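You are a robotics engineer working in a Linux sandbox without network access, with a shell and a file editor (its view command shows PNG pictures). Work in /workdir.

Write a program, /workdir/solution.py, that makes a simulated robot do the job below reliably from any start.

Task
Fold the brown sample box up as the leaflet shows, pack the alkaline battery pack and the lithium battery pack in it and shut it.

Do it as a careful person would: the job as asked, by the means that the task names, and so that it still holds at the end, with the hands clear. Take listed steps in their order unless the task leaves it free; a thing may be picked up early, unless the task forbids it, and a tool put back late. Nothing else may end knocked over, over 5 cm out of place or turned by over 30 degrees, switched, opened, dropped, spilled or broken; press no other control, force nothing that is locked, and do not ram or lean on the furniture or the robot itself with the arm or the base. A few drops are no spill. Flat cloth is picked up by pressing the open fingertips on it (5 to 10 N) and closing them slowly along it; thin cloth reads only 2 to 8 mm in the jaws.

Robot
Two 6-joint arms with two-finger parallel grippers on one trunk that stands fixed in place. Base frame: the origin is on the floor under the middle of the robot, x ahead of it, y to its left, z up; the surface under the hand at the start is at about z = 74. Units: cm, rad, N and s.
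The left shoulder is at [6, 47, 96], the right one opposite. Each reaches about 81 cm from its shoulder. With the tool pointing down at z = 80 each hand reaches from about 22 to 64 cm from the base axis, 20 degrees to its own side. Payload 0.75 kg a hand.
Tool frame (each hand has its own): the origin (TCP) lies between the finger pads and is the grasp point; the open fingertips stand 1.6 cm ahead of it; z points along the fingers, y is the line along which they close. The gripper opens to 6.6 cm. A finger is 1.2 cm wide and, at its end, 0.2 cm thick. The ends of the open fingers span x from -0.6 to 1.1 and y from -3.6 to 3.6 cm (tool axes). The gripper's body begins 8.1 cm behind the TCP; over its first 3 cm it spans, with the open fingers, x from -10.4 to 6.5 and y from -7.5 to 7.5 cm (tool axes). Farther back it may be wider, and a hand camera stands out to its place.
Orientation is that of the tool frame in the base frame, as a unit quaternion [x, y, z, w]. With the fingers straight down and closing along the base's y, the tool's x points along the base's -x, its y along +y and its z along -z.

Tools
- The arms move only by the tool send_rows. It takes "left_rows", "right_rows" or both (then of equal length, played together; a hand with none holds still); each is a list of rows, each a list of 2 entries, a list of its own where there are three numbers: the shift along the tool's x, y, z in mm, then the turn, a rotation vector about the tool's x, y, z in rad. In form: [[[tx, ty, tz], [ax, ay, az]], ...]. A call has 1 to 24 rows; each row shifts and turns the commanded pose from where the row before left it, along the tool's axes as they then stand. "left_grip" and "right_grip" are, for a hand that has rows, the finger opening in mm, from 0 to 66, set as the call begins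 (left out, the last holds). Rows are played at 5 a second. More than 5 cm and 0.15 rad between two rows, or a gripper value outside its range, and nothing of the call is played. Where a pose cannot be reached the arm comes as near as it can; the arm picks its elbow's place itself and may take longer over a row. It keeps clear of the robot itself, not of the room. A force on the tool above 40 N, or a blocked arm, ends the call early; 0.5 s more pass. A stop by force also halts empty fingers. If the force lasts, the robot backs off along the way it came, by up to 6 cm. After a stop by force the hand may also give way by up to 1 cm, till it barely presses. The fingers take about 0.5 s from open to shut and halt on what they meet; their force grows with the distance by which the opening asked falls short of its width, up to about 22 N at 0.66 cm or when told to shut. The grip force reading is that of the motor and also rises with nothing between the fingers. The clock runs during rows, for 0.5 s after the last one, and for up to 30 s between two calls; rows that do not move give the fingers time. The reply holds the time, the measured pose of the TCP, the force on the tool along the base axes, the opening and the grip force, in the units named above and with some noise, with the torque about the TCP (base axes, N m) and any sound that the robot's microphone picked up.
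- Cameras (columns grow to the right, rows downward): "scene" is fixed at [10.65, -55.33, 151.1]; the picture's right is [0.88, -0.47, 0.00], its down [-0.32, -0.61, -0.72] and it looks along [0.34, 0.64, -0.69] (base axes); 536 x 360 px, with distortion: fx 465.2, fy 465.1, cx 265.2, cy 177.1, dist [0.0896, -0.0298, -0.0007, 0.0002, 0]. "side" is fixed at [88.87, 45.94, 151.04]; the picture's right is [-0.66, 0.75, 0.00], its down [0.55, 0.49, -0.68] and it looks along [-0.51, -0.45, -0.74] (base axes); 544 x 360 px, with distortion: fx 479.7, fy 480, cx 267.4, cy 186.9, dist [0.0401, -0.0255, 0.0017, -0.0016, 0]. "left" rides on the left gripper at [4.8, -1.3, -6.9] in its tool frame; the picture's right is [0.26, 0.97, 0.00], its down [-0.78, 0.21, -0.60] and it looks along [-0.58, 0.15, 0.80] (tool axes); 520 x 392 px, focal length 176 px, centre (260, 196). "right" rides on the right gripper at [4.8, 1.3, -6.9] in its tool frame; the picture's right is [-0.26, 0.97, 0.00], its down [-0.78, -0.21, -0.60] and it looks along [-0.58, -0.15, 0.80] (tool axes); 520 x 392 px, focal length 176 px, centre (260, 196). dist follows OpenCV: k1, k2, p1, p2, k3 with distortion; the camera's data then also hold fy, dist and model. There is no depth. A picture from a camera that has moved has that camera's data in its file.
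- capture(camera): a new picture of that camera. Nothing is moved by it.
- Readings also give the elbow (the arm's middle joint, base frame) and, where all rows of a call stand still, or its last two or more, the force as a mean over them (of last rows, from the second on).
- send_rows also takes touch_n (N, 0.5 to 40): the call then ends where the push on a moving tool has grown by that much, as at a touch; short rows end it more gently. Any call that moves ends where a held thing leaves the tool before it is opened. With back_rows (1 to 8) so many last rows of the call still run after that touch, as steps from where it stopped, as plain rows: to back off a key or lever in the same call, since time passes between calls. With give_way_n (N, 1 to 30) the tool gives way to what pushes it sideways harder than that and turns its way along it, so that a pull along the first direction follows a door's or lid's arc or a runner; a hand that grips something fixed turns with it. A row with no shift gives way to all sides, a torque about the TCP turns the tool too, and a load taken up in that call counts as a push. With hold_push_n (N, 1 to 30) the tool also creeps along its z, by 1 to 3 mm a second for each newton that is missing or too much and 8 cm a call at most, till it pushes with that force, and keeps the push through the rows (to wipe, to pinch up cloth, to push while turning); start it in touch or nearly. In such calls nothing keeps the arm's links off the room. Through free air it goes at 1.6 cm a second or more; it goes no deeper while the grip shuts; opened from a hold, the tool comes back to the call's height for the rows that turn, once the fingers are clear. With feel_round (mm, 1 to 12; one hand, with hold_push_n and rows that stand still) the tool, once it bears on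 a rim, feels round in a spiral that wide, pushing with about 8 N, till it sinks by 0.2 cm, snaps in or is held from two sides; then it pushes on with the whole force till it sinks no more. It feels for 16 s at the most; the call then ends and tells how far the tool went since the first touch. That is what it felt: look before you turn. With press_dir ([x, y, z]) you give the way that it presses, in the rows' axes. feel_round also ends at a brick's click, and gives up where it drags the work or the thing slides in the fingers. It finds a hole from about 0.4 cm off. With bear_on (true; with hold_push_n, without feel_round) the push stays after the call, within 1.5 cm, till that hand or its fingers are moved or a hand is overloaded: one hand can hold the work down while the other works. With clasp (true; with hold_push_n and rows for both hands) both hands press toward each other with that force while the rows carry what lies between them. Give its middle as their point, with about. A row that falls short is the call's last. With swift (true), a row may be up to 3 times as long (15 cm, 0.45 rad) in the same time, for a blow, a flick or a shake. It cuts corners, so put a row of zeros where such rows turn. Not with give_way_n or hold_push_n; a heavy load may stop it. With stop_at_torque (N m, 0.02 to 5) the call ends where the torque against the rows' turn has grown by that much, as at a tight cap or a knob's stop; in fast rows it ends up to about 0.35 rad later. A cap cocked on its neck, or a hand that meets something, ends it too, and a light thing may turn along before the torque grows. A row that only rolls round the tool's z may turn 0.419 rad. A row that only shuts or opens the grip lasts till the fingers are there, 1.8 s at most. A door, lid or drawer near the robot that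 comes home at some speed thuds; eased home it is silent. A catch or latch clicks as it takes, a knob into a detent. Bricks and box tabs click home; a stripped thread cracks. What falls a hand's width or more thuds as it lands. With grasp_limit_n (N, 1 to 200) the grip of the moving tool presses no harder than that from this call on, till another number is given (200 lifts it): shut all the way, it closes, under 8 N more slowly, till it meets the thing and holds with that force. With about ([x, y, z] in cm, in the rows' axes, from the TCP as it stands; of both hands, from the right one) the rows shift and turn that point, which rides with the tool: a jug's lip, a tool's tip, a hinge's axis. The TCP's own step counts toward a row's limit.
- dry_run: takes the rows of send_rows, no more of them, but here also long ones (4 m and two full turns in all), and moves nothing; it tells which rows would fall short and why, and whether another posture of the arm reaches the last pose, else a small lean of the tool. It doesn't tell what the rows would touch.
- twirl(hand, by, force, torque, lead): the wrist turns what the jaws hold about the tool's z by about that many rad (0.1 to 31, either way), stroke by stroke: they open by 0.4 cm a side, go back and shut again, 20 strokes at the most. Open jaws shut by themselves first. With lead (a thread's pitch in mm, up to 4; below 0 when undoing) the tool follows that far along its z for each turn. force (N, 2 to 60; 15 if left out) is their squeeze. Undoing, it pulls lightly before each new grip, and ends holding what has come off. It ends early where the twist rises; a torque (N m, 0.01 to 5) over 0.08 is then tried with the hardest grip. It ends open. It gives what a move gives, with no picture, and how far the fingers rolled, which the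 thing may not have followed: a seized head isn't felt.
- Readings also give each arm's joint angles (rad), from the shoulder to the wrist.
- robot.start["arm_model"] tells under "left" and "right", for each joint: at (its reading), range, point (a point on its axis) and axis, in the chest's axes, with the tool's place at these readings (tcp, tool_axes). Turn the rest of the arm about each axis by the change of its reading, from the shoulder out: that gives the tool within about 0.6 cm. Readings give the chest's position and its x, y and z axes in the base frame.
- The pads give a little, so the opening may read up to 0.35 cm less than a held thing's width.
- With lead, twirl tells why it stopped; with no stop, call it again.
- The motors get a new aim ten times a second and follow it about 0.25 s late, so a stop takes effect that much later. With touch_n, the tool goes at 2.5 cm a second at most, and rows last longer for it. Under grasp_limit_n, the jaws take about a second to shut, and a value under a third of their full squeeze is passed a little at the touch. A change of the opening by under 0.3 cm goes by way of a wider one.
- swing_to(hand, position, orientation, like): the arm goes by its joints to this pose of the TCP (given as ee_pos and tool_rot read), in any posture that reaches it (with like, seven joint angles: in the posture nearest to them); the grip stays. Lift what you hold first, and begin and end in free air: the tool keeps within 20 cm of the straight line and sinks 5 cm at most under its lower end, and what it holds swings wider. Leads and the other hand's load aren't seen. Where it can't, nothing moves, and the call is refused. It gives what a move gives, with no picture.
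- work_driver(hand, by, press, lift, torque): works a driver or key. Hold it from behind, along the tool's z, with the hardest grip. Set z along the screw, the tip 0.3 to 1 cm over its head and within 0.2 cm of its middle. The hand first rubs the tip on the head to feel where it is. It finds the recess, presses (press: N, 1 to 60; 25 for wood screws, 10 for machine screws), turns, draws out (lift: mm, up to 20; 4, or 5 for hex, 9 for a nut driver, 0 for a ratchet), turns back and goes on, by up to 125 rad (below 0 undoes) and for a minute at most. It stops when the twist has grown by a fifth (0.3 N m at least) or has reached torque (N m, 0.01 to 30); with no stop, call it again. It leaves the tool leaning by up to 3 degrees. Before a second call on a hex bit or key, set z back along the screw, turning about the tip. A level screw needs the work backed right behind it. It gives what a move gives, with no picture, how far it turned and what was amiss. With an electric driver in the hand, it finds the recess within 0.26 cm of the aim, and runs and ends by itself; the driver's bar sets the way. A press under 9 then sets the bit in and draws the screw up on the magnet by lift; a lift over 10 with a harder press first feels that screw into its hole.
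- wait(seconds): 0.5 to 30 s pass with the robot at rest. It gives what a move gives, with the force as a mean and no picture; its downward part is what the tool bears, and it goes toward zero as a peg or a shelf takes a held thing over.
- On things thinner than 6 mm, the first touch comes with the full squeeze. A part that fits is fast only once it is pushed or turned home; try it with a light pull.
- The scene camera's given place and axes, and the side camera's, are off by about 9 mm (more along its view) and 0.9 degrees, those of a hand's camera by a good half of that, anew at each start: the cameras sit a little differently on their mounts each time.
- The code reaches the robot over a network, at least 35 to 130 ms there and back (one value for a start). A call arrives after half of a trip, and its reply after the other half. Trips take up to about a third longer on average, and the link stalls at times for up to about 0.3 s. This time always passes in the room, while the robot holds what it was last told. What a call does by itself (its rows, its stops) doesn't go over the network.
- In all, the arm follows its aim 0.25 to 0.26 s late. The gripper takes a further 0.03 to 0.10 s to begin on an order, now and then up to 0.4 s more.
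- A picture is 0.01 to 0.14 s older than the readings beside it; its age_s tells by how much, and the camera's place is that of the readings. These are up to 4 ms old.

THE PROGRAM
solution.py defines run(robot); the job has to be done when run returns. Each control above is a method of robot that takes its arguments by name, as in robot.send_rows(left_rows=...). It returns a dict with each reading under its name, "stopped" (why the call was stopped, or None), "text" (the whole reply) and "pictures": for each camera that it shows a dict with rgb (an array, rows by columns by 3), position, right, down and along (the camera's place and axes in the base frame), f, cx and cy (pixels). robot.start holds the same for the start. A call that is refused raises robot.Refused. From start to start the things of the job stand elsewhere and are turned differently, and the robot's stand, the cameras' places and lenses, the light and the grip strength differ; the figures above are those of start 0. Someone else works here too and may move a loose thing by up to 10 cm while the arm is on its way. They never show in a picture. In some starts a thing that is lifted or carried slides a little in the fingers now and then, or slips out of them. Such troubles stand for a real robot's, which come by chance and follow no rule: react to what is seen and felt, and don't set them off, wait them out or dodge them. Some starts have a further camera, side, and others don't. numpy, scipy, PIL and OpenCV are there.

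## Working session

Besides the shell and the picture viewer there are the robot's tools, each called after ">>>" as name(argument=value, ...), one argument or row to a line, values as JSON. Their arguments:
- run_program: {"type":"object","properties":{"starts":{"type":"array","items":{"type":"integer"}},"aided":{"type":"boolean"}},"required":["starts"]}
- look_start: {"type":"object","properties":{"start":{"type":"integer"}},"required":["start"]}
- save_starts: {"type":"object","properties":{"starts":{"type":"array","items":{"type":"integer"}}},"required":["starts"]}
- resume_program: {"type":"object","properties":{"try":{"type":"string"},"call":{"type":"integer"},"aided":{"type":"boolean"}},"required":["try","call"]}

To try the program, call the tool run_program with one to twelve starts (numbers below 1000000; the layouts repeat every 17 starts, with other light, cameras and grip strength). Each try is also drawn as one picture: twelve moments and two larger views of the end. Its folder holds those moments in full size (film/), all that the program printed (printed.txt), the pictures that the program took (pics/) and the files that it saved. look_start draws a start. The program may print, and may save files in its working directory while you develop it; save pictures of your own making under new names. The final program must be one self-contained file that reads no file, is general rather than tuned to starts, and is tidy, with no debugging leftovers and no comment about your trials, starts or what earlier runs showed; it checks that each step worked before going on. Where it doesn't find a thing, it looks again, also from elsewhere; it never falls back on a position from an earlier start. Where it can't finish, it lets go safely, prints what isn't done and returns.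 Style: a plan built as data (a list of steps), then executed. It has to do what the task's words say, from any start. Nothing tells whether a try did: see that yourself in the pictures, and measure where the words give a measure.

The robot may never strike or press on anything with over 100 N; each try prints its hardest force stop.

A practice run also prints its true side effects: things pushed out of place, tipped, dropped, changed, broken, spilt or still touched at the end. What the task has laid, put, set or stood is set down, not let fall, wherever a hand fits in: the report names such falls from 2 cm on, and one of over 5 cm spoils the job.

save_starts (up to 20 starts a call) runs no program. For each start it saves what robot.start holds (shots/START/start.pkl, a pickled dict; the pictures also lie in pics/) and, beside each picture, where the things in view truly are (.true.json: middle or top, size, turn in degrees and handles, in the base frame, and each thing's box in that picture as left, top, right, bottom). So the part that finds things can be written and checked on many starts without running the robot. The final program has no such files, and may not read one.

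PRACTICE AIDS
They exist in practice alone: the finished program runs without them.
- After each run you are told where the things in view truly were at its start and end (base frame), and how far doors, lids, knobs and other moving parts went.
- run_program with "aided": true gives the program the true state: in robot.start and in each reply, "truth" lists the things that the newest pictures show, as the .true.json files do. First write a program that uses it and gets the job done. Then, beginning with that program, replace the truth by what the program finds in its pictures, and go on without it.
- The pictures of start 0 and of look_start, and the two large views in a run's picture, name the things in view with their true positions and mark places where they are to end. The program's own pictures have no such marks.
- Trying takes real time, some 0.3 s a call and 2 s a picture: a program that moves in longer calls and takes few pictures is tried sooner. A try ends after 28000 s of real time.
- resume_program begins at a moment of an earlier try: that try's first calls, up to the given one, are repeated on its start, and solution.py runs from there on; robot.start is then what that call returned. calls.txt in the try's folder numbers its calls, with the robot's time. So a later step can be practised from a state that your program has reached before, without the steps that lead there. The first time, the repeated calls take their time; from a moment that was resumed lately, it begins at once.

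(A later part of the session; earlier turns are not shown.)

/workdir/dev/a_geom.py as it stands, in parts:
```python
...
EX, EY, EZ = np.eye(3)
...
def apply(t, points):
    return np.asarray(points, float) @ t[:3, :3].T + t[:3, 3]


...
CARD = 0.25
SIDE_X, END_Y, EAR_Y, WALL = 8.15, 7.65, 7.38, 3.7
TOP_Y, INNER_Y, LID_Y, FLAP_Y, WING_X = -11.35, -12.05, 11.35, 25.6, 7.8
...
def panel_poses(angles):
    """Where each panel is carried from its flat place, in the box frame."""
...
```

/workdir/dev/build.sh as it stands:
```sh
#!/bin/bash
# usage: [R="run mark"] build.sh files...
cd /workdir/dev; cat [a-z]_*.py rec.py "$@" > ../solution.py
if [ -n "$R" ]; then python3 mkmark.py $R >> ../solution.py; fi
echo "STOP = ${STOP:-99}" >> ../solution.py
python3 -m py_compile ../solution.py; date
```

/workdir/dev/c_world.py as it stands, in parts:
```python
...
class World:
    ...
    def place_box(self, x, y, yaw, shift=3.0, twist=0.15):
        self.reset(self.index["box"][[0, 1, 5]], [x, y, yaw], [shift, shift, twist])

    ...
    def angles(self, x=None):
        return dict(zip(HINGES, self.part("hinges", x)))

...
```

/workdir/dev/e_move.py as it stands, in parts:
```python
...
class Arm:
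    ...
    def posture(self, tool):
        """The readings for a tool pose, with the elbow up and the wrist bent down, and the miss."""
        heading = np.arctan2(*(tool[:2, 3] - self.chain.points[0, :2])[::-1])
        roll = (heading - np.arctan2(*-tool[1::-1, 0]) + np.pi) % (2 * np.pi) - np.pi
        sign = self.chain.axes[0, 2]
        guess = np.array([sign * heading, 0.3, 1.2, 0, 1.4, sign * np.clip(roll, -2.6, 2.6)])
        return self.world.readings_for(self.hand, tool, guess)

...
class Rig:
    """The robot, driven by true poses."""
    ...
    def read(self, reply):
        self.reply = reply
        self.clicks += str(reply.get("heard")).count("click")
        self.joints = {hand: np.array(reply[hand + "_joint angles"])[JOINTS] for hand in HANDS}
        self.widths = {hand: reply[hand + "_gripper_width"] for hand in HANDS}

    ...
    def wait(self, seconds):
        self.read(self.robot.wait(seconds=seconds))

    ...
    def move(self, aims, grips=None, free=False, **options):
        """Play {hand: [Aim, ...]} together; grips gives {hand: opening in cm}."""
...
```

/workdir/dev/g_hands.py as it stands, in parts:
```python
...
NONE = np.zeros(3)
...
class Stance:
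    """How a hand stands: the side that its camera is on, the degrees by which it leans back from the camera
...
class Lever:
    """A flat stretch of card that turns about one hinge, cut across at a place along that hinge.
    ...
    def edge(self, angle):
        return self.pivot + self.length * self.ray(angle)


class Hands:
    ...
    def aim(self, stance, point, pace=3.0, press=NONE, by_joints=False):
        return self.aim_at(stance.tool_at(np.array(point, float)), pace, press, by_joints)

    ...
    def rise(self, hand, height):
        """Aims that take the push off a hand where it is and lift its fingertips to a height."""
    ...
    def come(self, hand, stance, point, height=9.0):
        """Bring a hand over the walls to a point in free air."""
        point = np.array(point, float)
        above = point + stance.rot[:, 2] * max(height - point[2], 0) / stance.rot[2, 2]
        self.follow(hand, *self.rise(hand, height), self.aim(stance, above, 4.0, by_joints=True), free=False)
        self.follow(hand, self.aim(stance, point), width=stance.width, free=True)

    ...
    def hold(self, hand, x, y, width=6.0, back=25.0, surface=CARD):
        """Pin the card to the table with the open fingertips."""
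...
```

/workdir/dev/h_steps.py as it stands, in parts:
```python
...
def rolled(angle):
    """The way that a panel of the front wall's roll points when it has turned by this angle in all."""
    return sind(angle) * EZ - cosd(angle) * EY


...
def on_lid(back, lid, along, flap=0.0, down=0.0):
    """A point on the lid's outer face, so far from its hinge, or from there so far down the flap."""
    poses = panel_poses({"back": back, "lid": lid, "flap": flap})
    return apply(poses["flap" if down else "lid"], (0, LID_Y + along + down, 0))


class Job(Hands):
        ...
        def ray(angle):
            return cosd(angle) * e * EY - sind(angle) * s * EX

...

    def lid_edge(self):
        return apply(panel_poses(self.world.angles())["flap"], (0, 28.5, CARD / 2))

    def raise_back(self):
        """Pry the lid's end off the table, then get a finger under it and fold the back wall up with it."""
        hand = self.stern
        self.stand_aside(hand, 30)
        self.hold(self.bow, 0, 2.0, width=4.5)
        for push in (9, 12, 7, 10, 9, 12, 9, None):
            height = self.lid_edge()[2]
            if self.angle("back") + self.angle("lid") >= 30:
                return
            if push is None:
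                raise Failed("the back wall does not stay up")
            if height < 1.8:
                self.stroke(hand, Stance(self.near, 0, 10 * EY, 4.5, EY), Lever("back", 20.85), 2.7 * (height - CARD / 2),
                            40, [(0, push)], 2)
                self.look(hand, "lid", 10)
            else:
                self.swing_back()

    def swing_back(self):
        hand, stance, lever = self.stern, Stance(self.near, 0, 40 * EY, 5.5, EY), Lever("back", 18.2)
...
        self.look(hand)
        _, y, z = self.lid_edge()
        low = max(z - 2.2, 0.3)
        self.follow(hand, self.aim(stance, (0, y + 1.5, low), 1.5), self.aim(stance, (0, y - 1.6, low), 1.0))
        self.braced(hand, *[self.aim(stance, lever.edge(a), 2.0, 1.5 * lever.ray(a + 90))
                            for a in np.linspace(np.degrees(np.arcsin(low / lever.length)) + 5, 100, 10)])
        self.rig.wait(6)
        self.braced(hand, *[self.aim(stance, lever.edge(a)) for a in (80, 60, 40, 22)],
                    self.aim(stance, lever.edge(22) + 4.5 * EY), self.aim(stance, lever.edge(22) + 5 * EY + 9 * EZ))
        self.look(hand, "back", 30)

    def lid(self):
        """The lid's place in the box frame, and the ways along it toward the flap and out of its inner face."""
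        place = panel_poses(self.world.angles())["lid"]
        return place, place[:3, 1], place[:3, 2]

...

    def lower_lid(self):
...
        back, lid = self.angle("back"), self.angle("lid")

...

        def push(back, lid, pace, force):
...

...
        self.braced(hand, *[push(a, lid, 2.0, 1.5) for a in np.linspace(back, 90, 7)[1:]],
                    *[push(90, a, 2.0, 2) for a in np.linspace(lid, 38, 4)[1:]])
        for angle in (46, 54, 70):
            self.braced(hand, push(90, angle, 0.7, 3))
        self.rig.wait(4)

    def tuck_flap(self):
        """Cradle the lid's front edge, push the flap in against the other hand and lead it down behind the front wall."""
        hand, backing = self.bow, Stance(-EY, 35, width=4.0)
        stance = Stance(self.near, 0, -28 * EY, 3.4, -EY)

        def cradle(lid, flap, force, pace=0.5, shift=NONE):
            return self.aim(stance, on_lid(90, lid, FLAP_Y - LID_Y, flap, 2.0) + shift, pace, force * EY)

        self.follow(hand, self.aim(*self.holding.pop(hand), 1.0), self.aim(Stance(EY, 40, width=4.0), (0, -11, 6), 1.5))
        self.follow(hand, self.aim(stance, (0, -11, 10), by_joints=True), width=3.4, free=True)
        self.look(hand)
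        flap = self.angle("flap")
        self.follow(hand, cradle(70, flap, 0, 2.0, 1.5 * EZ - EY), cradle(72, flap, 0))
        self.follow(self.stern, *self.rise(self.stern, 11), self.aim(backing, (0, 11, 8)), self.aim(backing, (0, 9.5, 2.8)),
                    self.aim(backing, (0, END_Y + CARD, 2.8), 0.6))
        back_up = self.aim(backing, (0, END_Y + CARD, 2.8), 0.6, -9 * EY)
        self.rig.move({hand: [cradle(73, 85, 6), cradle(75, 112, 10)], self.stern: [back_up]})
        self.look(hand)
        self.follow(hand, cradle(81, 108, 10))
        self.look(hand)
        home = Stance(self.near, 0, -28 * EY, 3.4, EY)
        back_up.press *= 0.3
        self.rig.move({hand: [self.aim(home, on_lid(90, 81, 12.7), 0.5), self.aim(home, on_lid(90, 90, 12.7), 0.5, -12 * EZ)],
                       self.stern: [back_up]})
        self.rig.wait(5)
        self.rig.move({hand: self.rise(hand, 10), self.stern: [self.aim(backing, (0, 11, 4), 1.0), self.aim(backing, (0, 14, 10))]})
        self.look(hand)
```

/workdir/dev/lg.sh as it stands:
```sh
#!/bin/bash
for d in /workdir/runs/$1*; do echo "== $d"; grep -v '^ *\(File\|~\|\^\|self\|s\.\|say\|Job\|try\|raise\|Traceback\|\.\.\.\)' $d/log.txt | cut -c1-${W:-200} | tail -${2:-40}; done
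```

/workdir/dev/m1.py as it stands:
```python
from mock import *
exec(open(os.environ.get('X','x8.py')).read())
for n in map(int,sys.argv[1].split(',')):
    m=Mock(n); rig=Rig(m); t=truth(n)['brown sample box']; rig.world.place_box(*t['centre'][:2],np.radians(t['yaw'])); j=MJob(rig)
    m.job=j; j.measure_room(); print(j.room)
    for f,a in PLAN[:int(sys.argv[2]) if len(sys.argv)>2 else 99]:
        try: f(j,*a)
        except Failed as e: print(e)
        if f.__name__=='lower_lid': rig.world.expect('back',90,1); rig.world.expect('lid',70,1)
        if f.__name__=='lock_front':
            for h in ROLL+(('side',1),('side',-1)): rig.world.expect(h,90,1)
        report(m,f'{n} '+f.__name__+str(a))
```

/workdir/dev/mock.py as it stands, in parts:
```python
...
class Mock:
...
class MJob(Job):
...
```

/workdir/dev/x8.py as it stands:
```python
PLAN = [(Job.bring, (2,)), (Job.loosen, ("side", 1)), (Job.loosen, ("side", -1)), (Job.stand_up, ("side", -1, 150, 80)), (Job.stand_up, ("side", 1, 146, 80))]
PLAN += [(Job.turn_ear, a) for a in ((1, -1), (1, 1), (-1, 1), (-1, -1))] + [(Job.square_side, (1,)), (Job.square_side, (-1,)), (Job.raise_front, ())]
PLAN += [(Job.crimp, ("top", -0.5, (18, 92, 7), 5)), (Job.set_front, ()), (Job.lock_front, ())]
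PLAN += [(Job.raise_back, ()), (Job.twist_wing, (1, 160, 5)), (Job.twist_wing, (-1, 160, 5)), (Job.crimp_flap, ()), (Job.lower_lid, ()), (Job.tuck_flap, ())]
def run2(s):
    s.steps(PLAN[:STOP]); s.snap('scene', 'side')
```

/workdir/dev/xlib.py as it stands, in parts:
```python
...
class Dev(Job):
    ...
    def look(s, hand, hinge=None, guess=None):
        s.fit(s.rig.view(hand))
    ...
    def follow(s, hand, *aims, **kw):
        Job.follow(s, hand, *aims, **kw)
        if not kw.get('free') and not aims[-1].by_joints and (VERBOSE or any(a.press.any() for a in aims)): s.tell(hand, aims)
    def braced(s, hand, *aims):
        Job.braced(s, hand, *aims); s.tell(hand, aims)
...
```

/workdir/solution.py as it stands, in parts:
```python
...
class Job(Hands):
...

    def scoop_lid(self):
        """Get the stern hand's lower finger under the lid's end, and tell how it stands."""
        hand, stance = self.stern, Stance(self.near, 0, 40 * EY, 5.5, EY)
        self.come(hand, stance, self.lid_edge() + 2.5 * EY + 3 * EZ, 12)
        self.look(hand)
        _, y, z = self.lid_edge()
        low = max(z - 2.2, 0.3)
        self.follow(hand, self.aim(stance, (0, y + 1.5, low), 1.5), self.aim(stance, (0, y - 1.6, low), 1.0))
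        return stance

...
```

```bash
cd /workdir/dev; W=220 ./lg.sh 046 200 | grep -v 'joints allow' | sed -E 's/ (lfe|rfe|lbe|rbe)=-?[0-9]*//g'
```

```text
== /workdir/runs/046_start6
STEP 19 lower_lid ()
   look left 0.63 38.2 -1.6 -0.07 181.7 #288 t662 37.8 -1.5 -178 | bw=13 fw=89 iw=87 llw=86 ls=89 l=14 lfp=66 rlw=88 rs=92 wt=92
  l 0.0 -7.2 4.3 e 0.1 -0.1 -0.2 F -1 3 23 #289 t665 37.8 -1.4 -178 tilt2 | bw=13 fw=89 iw=87 llw=86 ls=89 l=14 lfp=66 rlw=88 rs=92 wt=92
   look right 0.54 38.4 -1.0 -0.05 181.8 #292 t668 37.8 -1.4 -178 tilt3 | fw=89 iw=87 llw=86 ls=89 l=14 lfp=66 rlw=88 rs=92 wt=92
  r -0.0 20.0 7.4 e -0.2 -0.1 0.3 F 7 3 3 #293 t671 37.8 -1.4 -178 tilt3 | bw=13 fw=89 iw=87 llw=86 ls=89 l=14 lfp=66 rlw=88 rs=92 wt=92
  r 0.0 -1.5 14.8 e -0.4 0.4 0.2 F 7 11 2 #294 t675 38.3 -0.5 -178 tilt5 | bw=91 fw=90 iw=87 llw=86 ls=89 l=31 lfp=-48 rlw=88 rs=92 wt=92
   look right 0.35 38.4 -1.0 -0.05 181.8 #295 t675 38.3 -0.5 -178 tilt5 | bw=91 fw=90 iw=87 ls=89 l=31 lfp=-48 rlw=88 rs=92 wt=92
  r 0.0 -2.8 13.8 e -0.3 0.4 -0.1 F 7 12 2 #296 t676 38.3 -0.5 -178 tilt4 | bw=91 fw=91 iw=87 ls=89 l=42 lfp=-58 rlw=88 rs=92 wt=92
  r 0.0 -3.8 12.5 e -0.3 0.3 0.0 F 6 12 3 #297 t677 38.3 -0.5 -178 tilt2 | bw=91 fw=90 iw=87 ls=89 l=51 lfp=-51 rlw=89 rs=92 wt=92
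  r 0.0 -4.7 11.2 e -0.2 0.0 0.1 F 6 9 4 #298 t679 38.2 -0.5 -178 | bw=91 fw=89 iw=87 ls=89 l=61 lfp=-38 rlw=89 rs=92 wt=92
  r -0.0 -4.2 10.0 e -0.2 -0.1 0.5 F -5 -5 6 #299 t680 38.2 -0.5 -178 | bw=82 fw=89 iw=87 ls=89 l=78 lfp=-68 rlw=89 rs=92 wt=92
  r 0.0 -3.8 8.9 e 0.0 -0.1 0.3 F -2 -4 4 #300 t681 38.2 -0.5 -178 | bw=83 fw=90 iw=87 ls=89 l=82 lfp=-111 rlw=89 rs=92 wt=92
  r 0.0 -3.3 7.9 e 0.2 0.1 -0.1 F -2 -2 5 #301 t682 38.2 -0.5 -178 | bw=83 fw=90 iw=87 ls=89 l=78 lfp=-62 rlw=89 rs=92 wt=92
MARK 20 #301 t682 38.2 -0.5 -178 | bw=83 fw=90 iw=87 ls=89 l=78 lfp=-62 rlw=89 rs=92 wt=92
STEP 20 tuck_flap ()
  l 0.0 -11.0 6.5 e 0.0 0.1 -0.3 F -8 6 -6 #302 t684 38.2 -0.6 -177 | bw=84 fw=89 iw=87 ls=89 l=78 lfp=-62 rlw=89 rs=92 wt=92
   look left 0.87 38.7 -0.8 -0.05 182.4 #304 t688 38.2 -0.6 -177 | bw=84 fw=89 iw=87 ls=89 l=78 lfp=-62 rlw=89 rs=92 wt=92
  l -0.0 -4.6 11.0 e 0.0 -0.2 -0.0 F 7 -8 3 #305 t690 38.2 -0.6 -177 | bw=84 fw=89 iw=87 ls=89 l=78 lfp=-62 rlw=89 rs=92 wt=92
  r -0.0 7.9 3.2 e -0.4 -0.1 0.6 F 7 7 6 #306 t696 38.2 0.0 -176 | bw=81 fw=89 iw=87 ls=89 l=66 lfp=-57 rlw=89 rs=92 wt=92
  REPLACED [38.72 -0.82 -0.05  0.    0.    3.18]
   look left 0.43 37.8 0.8 -0.05 -179.0 #308 t699 37.8 0.8 -179 | bw=82 iw=87 ls=89 l=73 lfp=-57 rlw=89 rs=92 wt=92
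  l 0.0 -4.7 4.9 e 0.5 1.5 0.9 F -7 9 -3 #309 t702 37.5 1.3 -179 | bw=90 iw=87 ls=89 l=74 lfp=-57 rlw=89 rs=92 wt=92
   look left 0.72 38.0 1.1 -0.05 -179.1 #310 t702 37.5 1.3 -179 | bw=90 fw=89 iw=87 ls=89 l=74 lfp=-57 rlw=89 rs=92 wt=92
  REPLACED [38.04  1.15 -0.05  0.    0.   -3.13]
   look left 0.74 38.3 7.0 -0.04 179.7 #314 t713 37.8 7.1 180 | bw=78 fw=89 iw=85 llw=86 ls=90 l=70 lfp=-58 rlw=89 rs=92 wt=94
MARK 21 #314 t713 37.8 7.1 180 | bw=78 fw=89 iw=85 llw=86 ls=90 l=70 lfp=-58 rlw=89 rs=92 wt=94
```

```bash
cd /workdir/dev; python3 - <<'E'
s=open('h_steps.py').read()
a=s.index("    def lid_edge(self):"); b=s.index("    def raise_back(self):")
s=s[:a]+'''    def lid_edge(self):
        return apply(panel_poses(self.world.angles())["flap"], (0, 28.5, CARD / 2))

'''+s[b:]
a=s.index("    def scoop_lid(self):"); b=s.index("    def lid(self):")
s=s[:a]+'''    def swing_back(self):
        hand, stance, lever = self.stern, Stance(self.near, 0, 40 * EY, 5.5, EY), Lever("back", 18.2)
        self.come(hand, stance, self.lid_edge() + 2.5 * EY + 3 * EZ)
        self.look(hand)
        _, y, z = self.lid_edge()
        low = max(z - 2.2, 0.3)
        self.follow(hand, self.aim(stance, (0, y + 1.5, low), 1.5), self.aim(stance, (0, y - 1.6, low), 1.0))
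        self.braced(hand, *[self.aim(stance, lever.edge(a), 2.0, 1.5 * lever.ray(a + 90))
                            for a in np.linspace(np.degrees(np.arcsin(low / lever.length)) + 5, 100, 10)])
        self.rig.wait(6)
        self.braced(hand, *[self.aim(stance, lever.edge(a)) for a in (80, 60, 40, 22)],
                    self.aim(stance, lever.edge(22) + 4.5 * EY), self.aim(stance, lever.edge(22) + 5 * EY + 9 * EZ))
        self.look(hand, "back", 30)

'''+s[b:]
a=s.index("    def lower_lid(self):"); b=s.index("    def tuck_flap(self):")
s=s[:a]+'''    def lower_lid(self):
        """Get the fingertips under the lid's end and push it over till its wings are between the sides."""
        hand, stance = self.stern, Stance(EY, -60, width=4.0)
        self.hold(self.bow, 0, -7.2, width=4.0, back=38, surface=WALL + CARD)
        back, lid = self.angle("back"), self.angle("lid")

        def tip(back, lid):
            slope = back + lid
            return on_lid(back, lid, FLAP_Y - LID_Y) - 3.2 * rolled(180 - max(slope, 48)) - np.interp(slope, (70, 110), (1.3, 0)) * EZ

        def push(back, lid, pace, force):
            return self.aim(stance, tip(back, lid), pace, force * rolled(90 - back - lid))

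        self.come(hand, stance, tip(back, lid) + 6 * EY + 2 * EZ, 12)
        self.follow(hand, self.aim(stance, tip(back, lid) + 4 * EY - 0.7 * EZ), self.aim(stance, tip(back, lid) - 0.7 * EZ, 1.5))
        self.braced(hand, *[push(a, lid, 2.0, 1.5) for a in np.linspace(back, 90, 7)[1:]],
                    *[push(90, a, 2.0, 2) for a in np.linspace(lid, 38, 4)[1:]])
        for angle in (46, 54, 70):
            self.braced(hand, push(90, angle, 0.7, 3))
        self.rig.wait(4)

'''+s[b:]
open('h_steps.py','w').write(s)
E
python3 m1.py 6 | tail -2 | cut -c1-250; R="045 19" ./build.sh xlib.py x8.py
```

```text
the right hand cannot reach [ 38.  -10.   83.7]
6 tuck_flap() t=652 hands:1.9(tip-tip#241)
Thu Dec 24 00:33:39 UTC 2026resume at call 285
```

```bash
cd /workdir/dev; cat > t6.py <<'E'
from mock import *
m=Mock(6); rig=Rig(m); rig.world.place_box(38,-2,np.pi); j=MJob(rig)
for name,st in (('own',Stance(EY,-60,width=4.)),('own50',Stance(EY,-52,width=4.)),('fwd',Stance(-EY,55,width=4.))):
    for p in ((0,38,12),(0,26,3.5),(0,18,12),(0,8,15),(0,0,12),(0,-3,7)):
        q,miss=rig.arms['right'].posture(j.aim(st,p).tool); print(name,p,np.degrees(q).round(),round(miss,2))
E
python3 t6.py
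```

```text
own (0, 38, 12) [ -20.   21.  123.   57.   77. -145.] 0.0
own (0, 26, 3.5) [   1.   35.  126.   80.   62. -158.] 0.0
own (0, 18, 12) [  15.   20.  125.   83.   58. -139.] 0.0
own (0, 8, 15) [  30.   20.  115.   87.   49. -126.] 0.0
own (0, 0, 12) [  40.   30.  105.   93.   42. -126.] 0.0
own (0, -3, 7) [  43.   40.   99.  100.   40. -132.] 0.0
own50 (0, 38, 12) [ -17.   17.  124.   53.   71. -140.] 0.0
own50 (0, 26, 3.5) [   4.   30.  127.   76.   54. -151.] 0.0
own50 (0, 18, 12) [  18.   17.  123.   74.   51. -129.] 0.0
own50 (0, 8, 15) [  32.   18.  113.   74.   44. -113.] 0.0
own50 (0, 0, 12) [  41.   29.  101.   77.   37. -109.] 0.0
own50 (0, -3, 7) [  44.   38.   96.   84.   35. -115.] 0.0
fwd (0, 38, 12) [-19.  19. 123.  54.  73.  38.] 0.0
fwd (0, 26, 3.5) [  2.  32. 126.  78.  57.  26.] 0.0
fwd (0, 18, 12) [ 16.  18. 124.  78.  54.  47.] 0.0
fwd (0, 8, 15) [ 31.  19. 114.  80.  46.  61.] 0.0
fwd (0, 0, 12) [ 40.  30. 103.  84.  39.  63.] 0.0
fwd (0, -3, 7) [43. 39. 98. 92. 37. 57.] 0.0
```

```bash
cd /workdir/dev; sed -i 's/hand, backing = self.bow, Stance(-EY, 35, width=4.0)/hand, backing = self.bow, Stance(EY, -45, width=4.0)/' h_steps.py; python3 m1.py 6 | tail -2 | cut -c1-250; R="045 19" ./build.sh xlib.py x8.py
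```

```text
6 lower_lid() t=643 hands:5.1 rbox:-1.0(f3-flap#234)
6 tuck_flap() t=668 hands:1.9(tip-tip#241) lbox:-0.1(f3-lid#247)
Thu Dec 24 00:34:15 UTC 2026resume at call 285
```

>>> resume_program(
  try="045_start6",
  call=285,
  aided=true,
)

```text
start 6: the program ran to its end; ended at 717 s after 30 calls; force stops 0; side effects: sample box lid is still touched; sample box flap is still touched; picture: runs/047_start6/film.png
truly, at the start (base frame, cm): brown sample box middle [43.4, -2.2, 74.1], turned -176.0 degrees; alkaline battery pack middle [34.4, 30.0, 74.9], turned 106.0 degrees; brown sample box inside top [43.4, -2.4, 74.3], turned -176.0 degrees; lithium battery pack middle [49.7, 22.7, 74.9], turned 64.0 degrees; brown sample box right side middle [33.4, -2.9, 74.1], turned to 0.0 degrees (shut 90.0, open 0.0); brown sample box right front ear middle [32.7, 6.6, 74.1], turned to 0.0 degrees (shut 90.0, open 0.0); brown sample box right back ear middle [34.1, -12.3, 74.1], turned to 0.0 degrees (shut 90.0, open 0.0); brown sample box front wall middle [42.7, 7.3, 74.1], turned to -0.0 degrees (shut 90.0, open 0.0); brown sample box back wall middle [44.1, -11.7, 74.1], turned to -0.0 degrees (shut 90.0, open 0.0); brown sample box wall top middle [42.6, 9.5, 74.1], turned to 0.0 degrees (shut 90.0, open 0.0); brown sample box inner wall middle [42.4, 11.6, 74.1], turned to 0.0 degrees (shut 90.0, open 0.0); brown sample box left side middle [53.4, -1.5, 74.1], turned to 0.0 degrees (shut 90.0, open 0.0); brown sample box right lid wing middle [35.7, -21.6, 74.1], turned to 0.0 degrees (shut 90.0, open 0.0); yellow t-shirt middle [61.5, 42.0, 75.1], its own corners (two of the hem, then the upper outer ends) [[73.5, 44.4,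 75.3], [73.3, 37.8, 74.9], [64.7, 35.0, 74.9], [64.8, 49.2, 75.1]], the middle of its top edge [74.0, 42.2, 74.8], 27% lying open; brown sample box lid middle [44.8, -20.7, 74.1], turned to -0.0 degrees (shut 90.0, open 0.0); brown sample box left front ear middle [52.7, 8.1, 74.1], turned to 0.0 degrees (shut 90.0, open 0.0)
truly, at the end (base frame, cm): brown sample box middle [37.1, 8.5, 74.1], turned -178.0 degrees; alkaline battery pack middle [34.4, 30.0, 74.9], turned 106.0 degrees; lithium battery pack middle [49.7, 22.7, 74.9], turned 64.0 degrees; brown sample box lid flap middle [37.0, 10.4, 87.3], turned to 87.3 degrees (shut 90.0, open 0.0); brown sample box lid middle [37.3, 4.5, 83.0], turned to 61.2 degrees (shut 90.0, open 0.0); brown sample box right lid wing middle [29.5, 5.4, 82.2], turned to 88.5 degrees (shut 90.0, open 0.0); brown sample box wall top middle [36.8, 15.9, 77.8], turned to 91.8 degrees (shut 90.0, open 0.0); brown sample box inner wall middle [36.8, 15.5, 76.0], turned to 87.1 degrees (shut 90.0, open 0.0); brown sample box front wall middle [36.8, 16.2, 76.0], turned to 89.2 degrees (shut 90.0, open 0.0); brown sample box left side middle [45.3, 8.8, 76.0], turned to 89.2 degrees (shut 90.0, open 0.0); brown sample box right side middle [29.0, 8.2, 76.0], turned to 91.8 degrees (shut 90.0, open 0.0); brown sample box back wall middle [37.4, 0.3, 75.9], turned to 71.1 degrees (shut 90.0, open 0.0); box leaflet middle [68.5, -14.1, 87.3], turned -89.0 degrees; yellow t-shirt middle [61.5, 42.0, 75.1], its own corners (two of the hem, then the upper outer ends) [[73.5, 44.4, 75.3], [73.3, 37.8, 74.9], [64.7, 35.0, 74.9], [64.8, 49.2, 75.1]], the middle of its top edge [74.0, 42.2, 74.8], 27% lying open
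truly, parts that move: brown sample box right side turns from 90 (shut) to 0 (open) degrees: 0 at the start, 0 to 91.8 on the way, 91.8 at the end; brown sample box right front ear turns from 90 (shut) to 0 (open) degrees: 0 at the start, 0 to 0 on the way, 0 at the end; brown sample box right back ear turns from 90 (shut) to 0 (open) degrees: 0 at the start, 0 to 90.3 on the way, 89.6 at the end; brown sample box front wall turns from 90 (shut) to 0 (open) degrees: -0 at the start, -0 to 89.2 on the way, 89.2 at the end; brown sample box back wall turns from 90 (shut) to 0 (open) degrees: -0 at the start, -0 to 90.7 on the way, 71.1 at the end; brown sample box wall top turns from 90 (shut) to 0 (open) degrees: 0 at the start, 0 to 91.8 on the way, 91.8 at the end; brown sample box inner wall turns from 90 (shut) to 0 (open) degrees: 0 at the start, 0 to 87.2 on the way, 87.1 at the end; brown sample box left side turns from 90 (shut) to 0 (open) degrees: 0 at the start, 0 to 89.3 on the way, 89.2 at the end
```

```bash
cd /workdir/dev; W=220 ./lg.sh 047 200 | grep -v 'joints allow' | sed -E 's/ (lfe|rfe|lbe|rbe)=-?[0-9]*//g'
```

```text
== /workdir/runs/047_start6
STEP 19 lower_lid ()
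   look left 0.49 38.4 -1.8 -0.06 182.3 #288 t663 37.8 -1.4 -178 | bw=12 fw=89 iw=87 llw=86 ls=89 l=14 lfp=66 rlw=88 rs=92 wt=92
  l -0.0 -7.2 4.4 e 0.1 -0.0 -0.1 F -6 8 22 #289 t666 37.8 -1.4 -178 tilt1 | bw=12 fw=89 iw=87 llw=86 ls=89 l=14 lfp=66 rlw=88 rs=92 wt=92
  r -0.0 21.9 3.4 e -0.3 0.2 0.2 F 6 2 4 #293 t675 37.8 -1.4 -178 tilt1 | bw=12 fw=89 iw=87 llw=86 ls=89 l=14 lfp=66 rlw=88 rs=92 wt=92
  r 0.0 0.9 13.3 e -0.1 0.1 0.0 F 7 6 3 #294 t679 37.8 -1.4 -178 tilt1 | bw=89 fw=89 iw=87 llw=86 ls=89 l=36 lfp=66 rlw=88 rs=92 wt=92
  r -0.0 -0.2 12.2 e -0.2 -0.0 0.0 F 6 7 4 #295 t680 37.8 -1.4 -178 tilt1 | bw=91 fw=89 iw=87 llw=86 ls=89 l=43 lfp=66 rlw=88 rs=92 wt=92
  r -0.0 -1.2 11.1 e -0.1 0.1 -0.1 F 6 6 4 #296 t681 37.8 -1.4 -178 | bw=91 fw=89 iw=87 llw=86 ls=89 l=52 lfp=66 rlw=89 rs=92 wt=92
  r -0.0 -2.7 8.4 e -0.2 0.3 0.1 F 11 14 10 #297 t683 37.8 -1.3 -178 | bw=91 fw=89 iw=87 llw=86 ls=89 l=67 lfp=66 rlw=89 rs=92 wt=92
MARK 20 #298 t688 37.9 -1.3 -178 | bw=91 fw=89 iw=87 llw=86 ls=89 l=67 lfp=66 rlw=89 rs=92 wt=92
STEP 20 tuck_flap ()
  l -0.0 -11.0 6.5 e 0.2 -0.0 -0.4 F -8 7 -6 #299 t690 38.0 -1.3 -178 | bw=91 fw=89 iw=87 llw=86 ls=89 l=69 lfp=63 rlw=89 rs=92 wt=92
   look left 0.86 38.4 -1.5 -0.06 181.8 #301 t693 38.0 -1.2 -178 | bw=91 fw=89 iw=87 llw=86 ls=89 l=69 lfp=63 rlw=89 rs=92 wt=92
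  l 0.0 -5.9 7.7 e -0.1 -0.1 0.2 F 7 -8 4 #302 t696 38.0 -1.4 -178 | bw=91 fw=89 iw=87 llw=86 ls=89 l=70 lfp=66 rlw=89 rs=92 wt=92
  r -0.0 7.9 3.3 e -0.3 0.2 -0.0 F 8 7 5 #303 t699 37.9 -1.3 -179 | bw=91 fw=89 iw=87 llw=86 ls=89 l=68 lfp=76 rlw=89 rs=92 wt=92
   look left 0.65 38.4 -0.7 -0.06 182.0 #305 t700 37.3 -0.6 -179 | bw=89 fw=89 iw=87 llw=86 ls=89 l=66 lfp=134 rlw=89 rs=92 wt=92
  l -0.0 -4.7 4.9 e 0.4 1.9 1.6 F -2 5 8 #306 t703 37.1 -0.4 -178 | bw=91 fw=89 iw=87 llw=86 ls=89 l=68 lfp=134 rlw=89 rs=92 wt=92
   look left 0.80 38.2 -0.5 -0.07 182.5 #307 t703 37.1 -0.4 -178 | bw=91 fw=89 iw=87 llw=86 ls=89 l=68 lfp=134 rlw=89 rs=92 wt=92
  !! 310 stopped in row 7 (left hand): the held thing left the tool; the commanded pose is now the measured one
  !! 311 stopped in row 1 (left hand): the held thing left the tool; the commanded pose is now the measured one
  REPLACED [38.17 -0.45 -0.07  0.    0.    3.19]
   look left 0.89 37.6 8.3 -0.06 -178.0 #313 t716 37.1 8.5 -178 | bw=72 fw=89 iw=87 llw=86 ls=89 l=62 lfp=111 rlw=89 rs=92 wt=92
MARK 21 #313 t716 37.1 8.5 -178 | bw=72 fw=89 iw=87 llw=86 ls=89 l=62 lfp=111 rlw=89 rs=92 wt=92
```

```bash
cd /workdir/dev; python3 - <<'E'
s=open('h_steps.py').read()
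a=s.index("    def tuck_flap(self):")
s=s[:a]+'''    def tuck_flap(self):
        """Cradle the lid's front edge, push the flap in against the other hand and lead it down behind the front wall."""
        hand, backing = self.bow, Stance(EY, -45, width=4.0)
        stance = Stance(self.near, 0, -17 * EY, 3.4, -EY)

        def cradle(lid, flap, force, pace=0.5, shift=NONE):
            return self.aim(stance, on_lid(90, lid, FLAP_Y - LID_Y, flap, 1.5) + shift, pace, force * EY - 2 * EZ * (force > 0))

        self.follow(hand, self.aim(*self.holding.pop(hand), 1.0), self.aim(Stance(EY, 40, width=4.0), (0, -11, 6), 1.5))
        self.follow(hand, self.aim(stance, (0, -11, 10), by_joints=True), width=3.4, free=True)
        self.look(hand)
        flap = self.angle("flap")
        self.follow(hand, cradle(70, flap, 0, 2.0, 1.5 * EZ - 0.6 * EY), cradle(72, flap, 0))
        self.follow(self.stern, *self.rise(self.stern, 11), self.aim(backing, (0, 11, 8)), self.aim(backing, (0, 9.5, 2.8)),
                    self.aim(backing, (0, END_Y + CARD, 2.8), 0.6))
        back_up = self.aim(backing, (0, END_Y + CARD, 2.8), 0.6, -3 * EY)
        self.rig.move({hand: [cradle(73, 85, 1), cradle(74, 104, 2)], self.stern: [back_up]})
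        self.look(hand)
        self.follow(hand, cradle(82, 102, 2))
        self.look(hand)
        home = Stance(self.near, 0, -5 * EY, 3.4, EY)
        self.follow(hand, self.aim(home, on_lid(90, 82, 12.7), 0.5, -2 * EZ))
        self.follow(hand, self.aim(home, on_lid(90, 90, 12.7), 0.5, -12 * EZ))
        self.rig.wait(5)
        self.look(hand)
        self.follow(hand, *self.rise(hand, 10))
        self.look(hand)
        self.follow(self.stern, self.aim(backing, (0, 11, 4), 1.0), self.aim(backing, (0, 14, 10)))
        self.look(hand)
        self.rig.wait(10)
        self.look(hand)
'''
open('h_steps.py','w').write(s)
E
python3 m1.py 6 | tail -1 | cut -c1-250; R="047 20" ./build.sh xlib.py x8.py
```

```text
6 tuck_flap() t=681 hands:1.5(tip-tip#242) lbox:0.0(f3-lid#246)
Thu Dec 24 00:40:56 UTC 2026resume at call 298
```

>>> resume_program(
  try="047_start6",
  call=298,
  aided=true,
)

```text
start 6: the program ran to its end; ended at 727 s after 21 calls; force stops 0; side effects: none; picture: runs/048_start6/film.png
truly, at the start (base frame, cm): brown sample box middle [43.4, -2.2, 74.1], turned -176.0 degrees; alkaline battery pack middle [34.4, 30.0, 74.9], turned 106.0 degrees; brown sample box inside top [43.4, -2.4, 74.3], turned -176.0 degrees; lithium battery pack middle [49.7, 22.7, 74.9], turned 64.0 degrees; brown sample box right side middle [33.4, -2.9, 74.1], turned to 0.0 degrees (shut 90.0, open 0.0); brown sample box right front ear middle [32.7, 6.6, 74.1], turned to 0.0 degrees (shut 90.0, open 0.0); brown sample box right back ear middle [34.1, -12.3, 74.1], turned to 0.0 degrees (shut 90.0, open 0.0); brown sample box front wall middle [42.7, 7.3, 74.1], turned to -0.0 degrees (shut 90.0, open 0.0); brown sample box back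 wall middle [44.1, -11.7, 74.1], turned to -0.0 degrees (shut 90.0, open 0.0); brown sample box wall top middle [42.6, 9.5, 74.1], turned to 0.0 degrees (shut 90.0, open 0.0); brown sample box inner wall middle [42.4, 11.6, 74.1], turned to 0.0 degrees (shut 90.0, open 0.0); brown sample box left side middle [53.4, -1.5, 74.1], turned to 0.0 degrees (shut 90.0, open 0.0); brown sample box right lid wing middle [35.7, -21.6, 74.1], turned to 0.0 degrees (shut 90.0, open 0.0); yellow t-shirt middle [61.5, 42.0, 75.1], its own corners (two of the hem, then the upper outer ends) [[73.5, 44.4, 75.3], [73.3, 37.8, 74.9], [64.7, 35.0, 74.9], [64.8, 49.2, 75.1]], the middle of its top edge [74.0, 42.2, 74.8], 27% lying open; brown sample box lid middle [44.8, -20.7, 74.1], turned to -0.0 degrees (shut 90.0, open 0.0); brown sample box left front ear middle [52.7, 8.1, 74.1], turned to 0.0 degrees (shut 90.0, open 0.0)
truly, at the end (base frame, cm): brown sample box middle [37.5, -0.2, 74.1], turned -178.0 degrees; alkaline battery pack middle [34.4, 30.0, 74.9], turned 106.0 degrees; brown sample box inside top [37.5, -0.4, 74.3], turned -178.0 degrees; lithium battery pack middle [49.7, 22.7, 74.9], turned 64.0 degrees; brown sample box wall top middle [37.3, 7.1, 77.8], turned to 91.8 degrees (shut 90.0, open 0.0); brown sample box inner wall middle [37.3, 6.7, 76.0], turned to 87.1 degrees (shut 90.0, open 0.0); brown sample box front wall middle [37.3, 7.5, 76.0], turned to 89.2 degrees (shut 90.0, open 0.0); brown sample box lid flap middle [37.3, 6.3, 75.8], turned to 82.7 degrees (shut 90.0, open 0.0); brown sample box lid middle [37.6, -1.0, 77.5], turned to 96.4 degrees (shut 90.0, open 0.0); brown sample box back wall middle [37.8, -8.0, 76.0], turned to 86.2 degrees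 (shut 90.0, open 0.0); brown sample box left side middle [45.7, 0.0, 76.0], turned to 89.7 degrees (shut 90.0, open 0.0); brown sample box right side middle [29.4, -0.5, 76.0], turned to 91.8 degrees (shut 90.0, open 0.0); box leaflet middle [68.5, -14.1, 87.3], turned -89.0 degrees; yellow t-shirt middle [61.5, 42.0, 75.1], its own corners (two of the hem, then the upper outer ends) [[73.5, 44.4, 75.3], [73.3, 37.8, 74.9], [64.7, 35.0, 74.9], [64.8, 49.2, 75.1]], the middle of its top edge [74.0, 42.2, 74.8], 27% lying open
truly, parts that move: brown sample box right side turns from 90 (shut) to 0 (open) degrees: 0 at the start, 0 to 91.8 on the way, 91.8 at the end; brown sample box right front ear turns from 90 (shut) to 0 (open) degrees: 0 at the start, 0 to 0 on the way, 0 at the end; brown sample box right back ear turns from 90 (shut) to 0 (open) degrees: 0 at the start, 0 to 90.3 on the way, 89.6 at the end; brown sample box front wall turns from 90 (shut) to 0 (open) degrees: -0 at the start, -0 to 89.2 on the way, 89.2 at the end; brown sample box back wall turns from 90 (shut) to 0 (open) degrees: -0 at the start, -0 to 90.7 on the way, 86.2 at the end; brown sample box wall top turns from 90 (shut) to 0 (open) degrees: 0 at the start, 0 to 91.8 on the way, 91.8 at the end; brown sample box inner wall turns from 90 (shut) to 0 (open) degrees: 0 at the start, 0 to 87.2 on the way, 87.1 at the end; brown sample box left side turns from 90 (shut) to 0 (open) degrees: 0 at the start, 0 to 89.7 on the way, 89.7 at the end
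```

```bash
cd /workdir/dev; W=220 ./lg.sh 048 200 | grep -v 'joints allow' | sed -E 's/ (lfe|rfe|lbe|rbe)=-?[0-9]*//g'
```

```text
== /workdir/runs/048_start6
STEP 20 tuck_flap ()
  l -0.0 -11.0 6.5 e 0.1 -0.1 -0.4 F -8 7 -7 #299 t690 38.0 -1.2 -178 | bw=91 fw=89 iw=87 llw=86 ls=89 l=69 lfp=64 rlw=89 rs=92 wt=92
   look left 0.92 38.3 -1.4 -0.06 181.9 #301 t694 38.0 -1.2 -178 | bw=91 fw=89 iw=87 llw=86 ls=89 l=69 lfp=64 rlw=89 rs=92 wt=92
  l 0.0 -5.4 7.7 e -0.1 0.1 0.3 F 4 -6 3 #302 t696 38.0 -1.3 -178 | bw=90 fw=89 iw=87 llw=86 ls=89 l=71 lfp=64 rlw=89 rs=92 wt=92
  r 0.0 7.9 3.3 e -0.3 0.1 0.1 F 7 8 5 #303 t699 38.0 -1.2 -178 | bw=91 fw=89 iw=87 llw=86 ls=89 l=70 lfp=73 rlw=89 rs=92 wt=92
   look left 0.80 38.4 -1.1 -0.06 181.3 #305 t700 38.0 -1.1 -179 | bw=91 fw=89 iw=87 llw=86 ls=89 l=74 lfp=108 rlw=89 rs=92 wt=92
  l -0.0 -4.9 4.8 e -0.1 -0.2 0.1 F -2 -2 7 #306 t702 38.0 -1.1 -179 | bw=91 fw=89 iw=87 llw=87 ls=89 l=83 lfp=95 rlw=89 rs=92 wt=92
   look left 0.87 38.5 -1.2 -0.06 181.1 #307 t702 38.0 -1.1 -179 | bw=91 fw=89 iw=87 llw=87 ls=89 l=83 lfp=94 rlw=89 rs=92 wt=92
  l 0.0 -6.6 5.6 e -0.1 0.1 -0.1 F 8 -12 1 #308 t704 37.9 -0.8 -179 | bw=89 fw=89 iw=87 llw=87 ls=89 l=85 lfp=92 rlw=89 rs=92 wt=92
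  l 0.0 -6.7 3.8 e 0.3 -0.4 -0.5 F -0 1 16 #309 t706 37.5 -0.3 -178 | bw=87 fw=89 iw=87 llw=87 ls=89 l=95 lfp=84 rlw=88 rs=92 wt=92
   look left 0.87 38.3 -0.4 -0.06 181.5 #311 t711 37.5 -0.3 -178 | bw=86 fw=89 iw=87 llw=87 ls=90 l=96 lfp=83 rlw=88 rs=92 wt=92
  l 0.1 -6.7 10.1 e -0.0 -0.1 -0.1 F -0 0 -6 #312 t713 37.5 -0.2 -178 | bw=86 fw=89 iw=87 llw=87 ls=90 l=96 lfp=83 rlw=88 rs=92 wt=92
   look left 0.96 38.1 -0.4 -0.06 181.6 #313 t713 37.5 -0.2 -178 | bw=86 fw=89 iw=87 llw=87 ls=90 l=96 lfp=83 rlw=88 rs=92 wt=92
  r 0.0 14.0 10.5 e -0.0 0.2 -0.4 F -8 -4 -5 #314 t716 37.5 -0.2 -178 | bw=86 fw=89 iw=87 llw=87 ls=90 l=96 lfp=83 rlw=88 rs=92 wt=92
   look left 0.97 38.0 -0.3 -0.06 181.6 #315 t716 37.5 -0.2 -178 | bw=86 fw=89 iw=87 llw=87 ls=90 l=96 lfp=83 rlw=88 rs=92 wt=92
   look left 0.99 38.1 -0.3 -0.06 181.5 #317 t727 37.5 -0.2 -178 | bw=86 fw=89 iw=87 llw=87 ls=90 l=96 lfp=83 rlw=88 rs=92 wt=92
MARK 21 #317 t727 37.5 -0.2 -178 | bw=86 fw=89 iw=87 llw=87 ls=90 l=96 lfp=83 rlw=88 rs=92 wt=92
```

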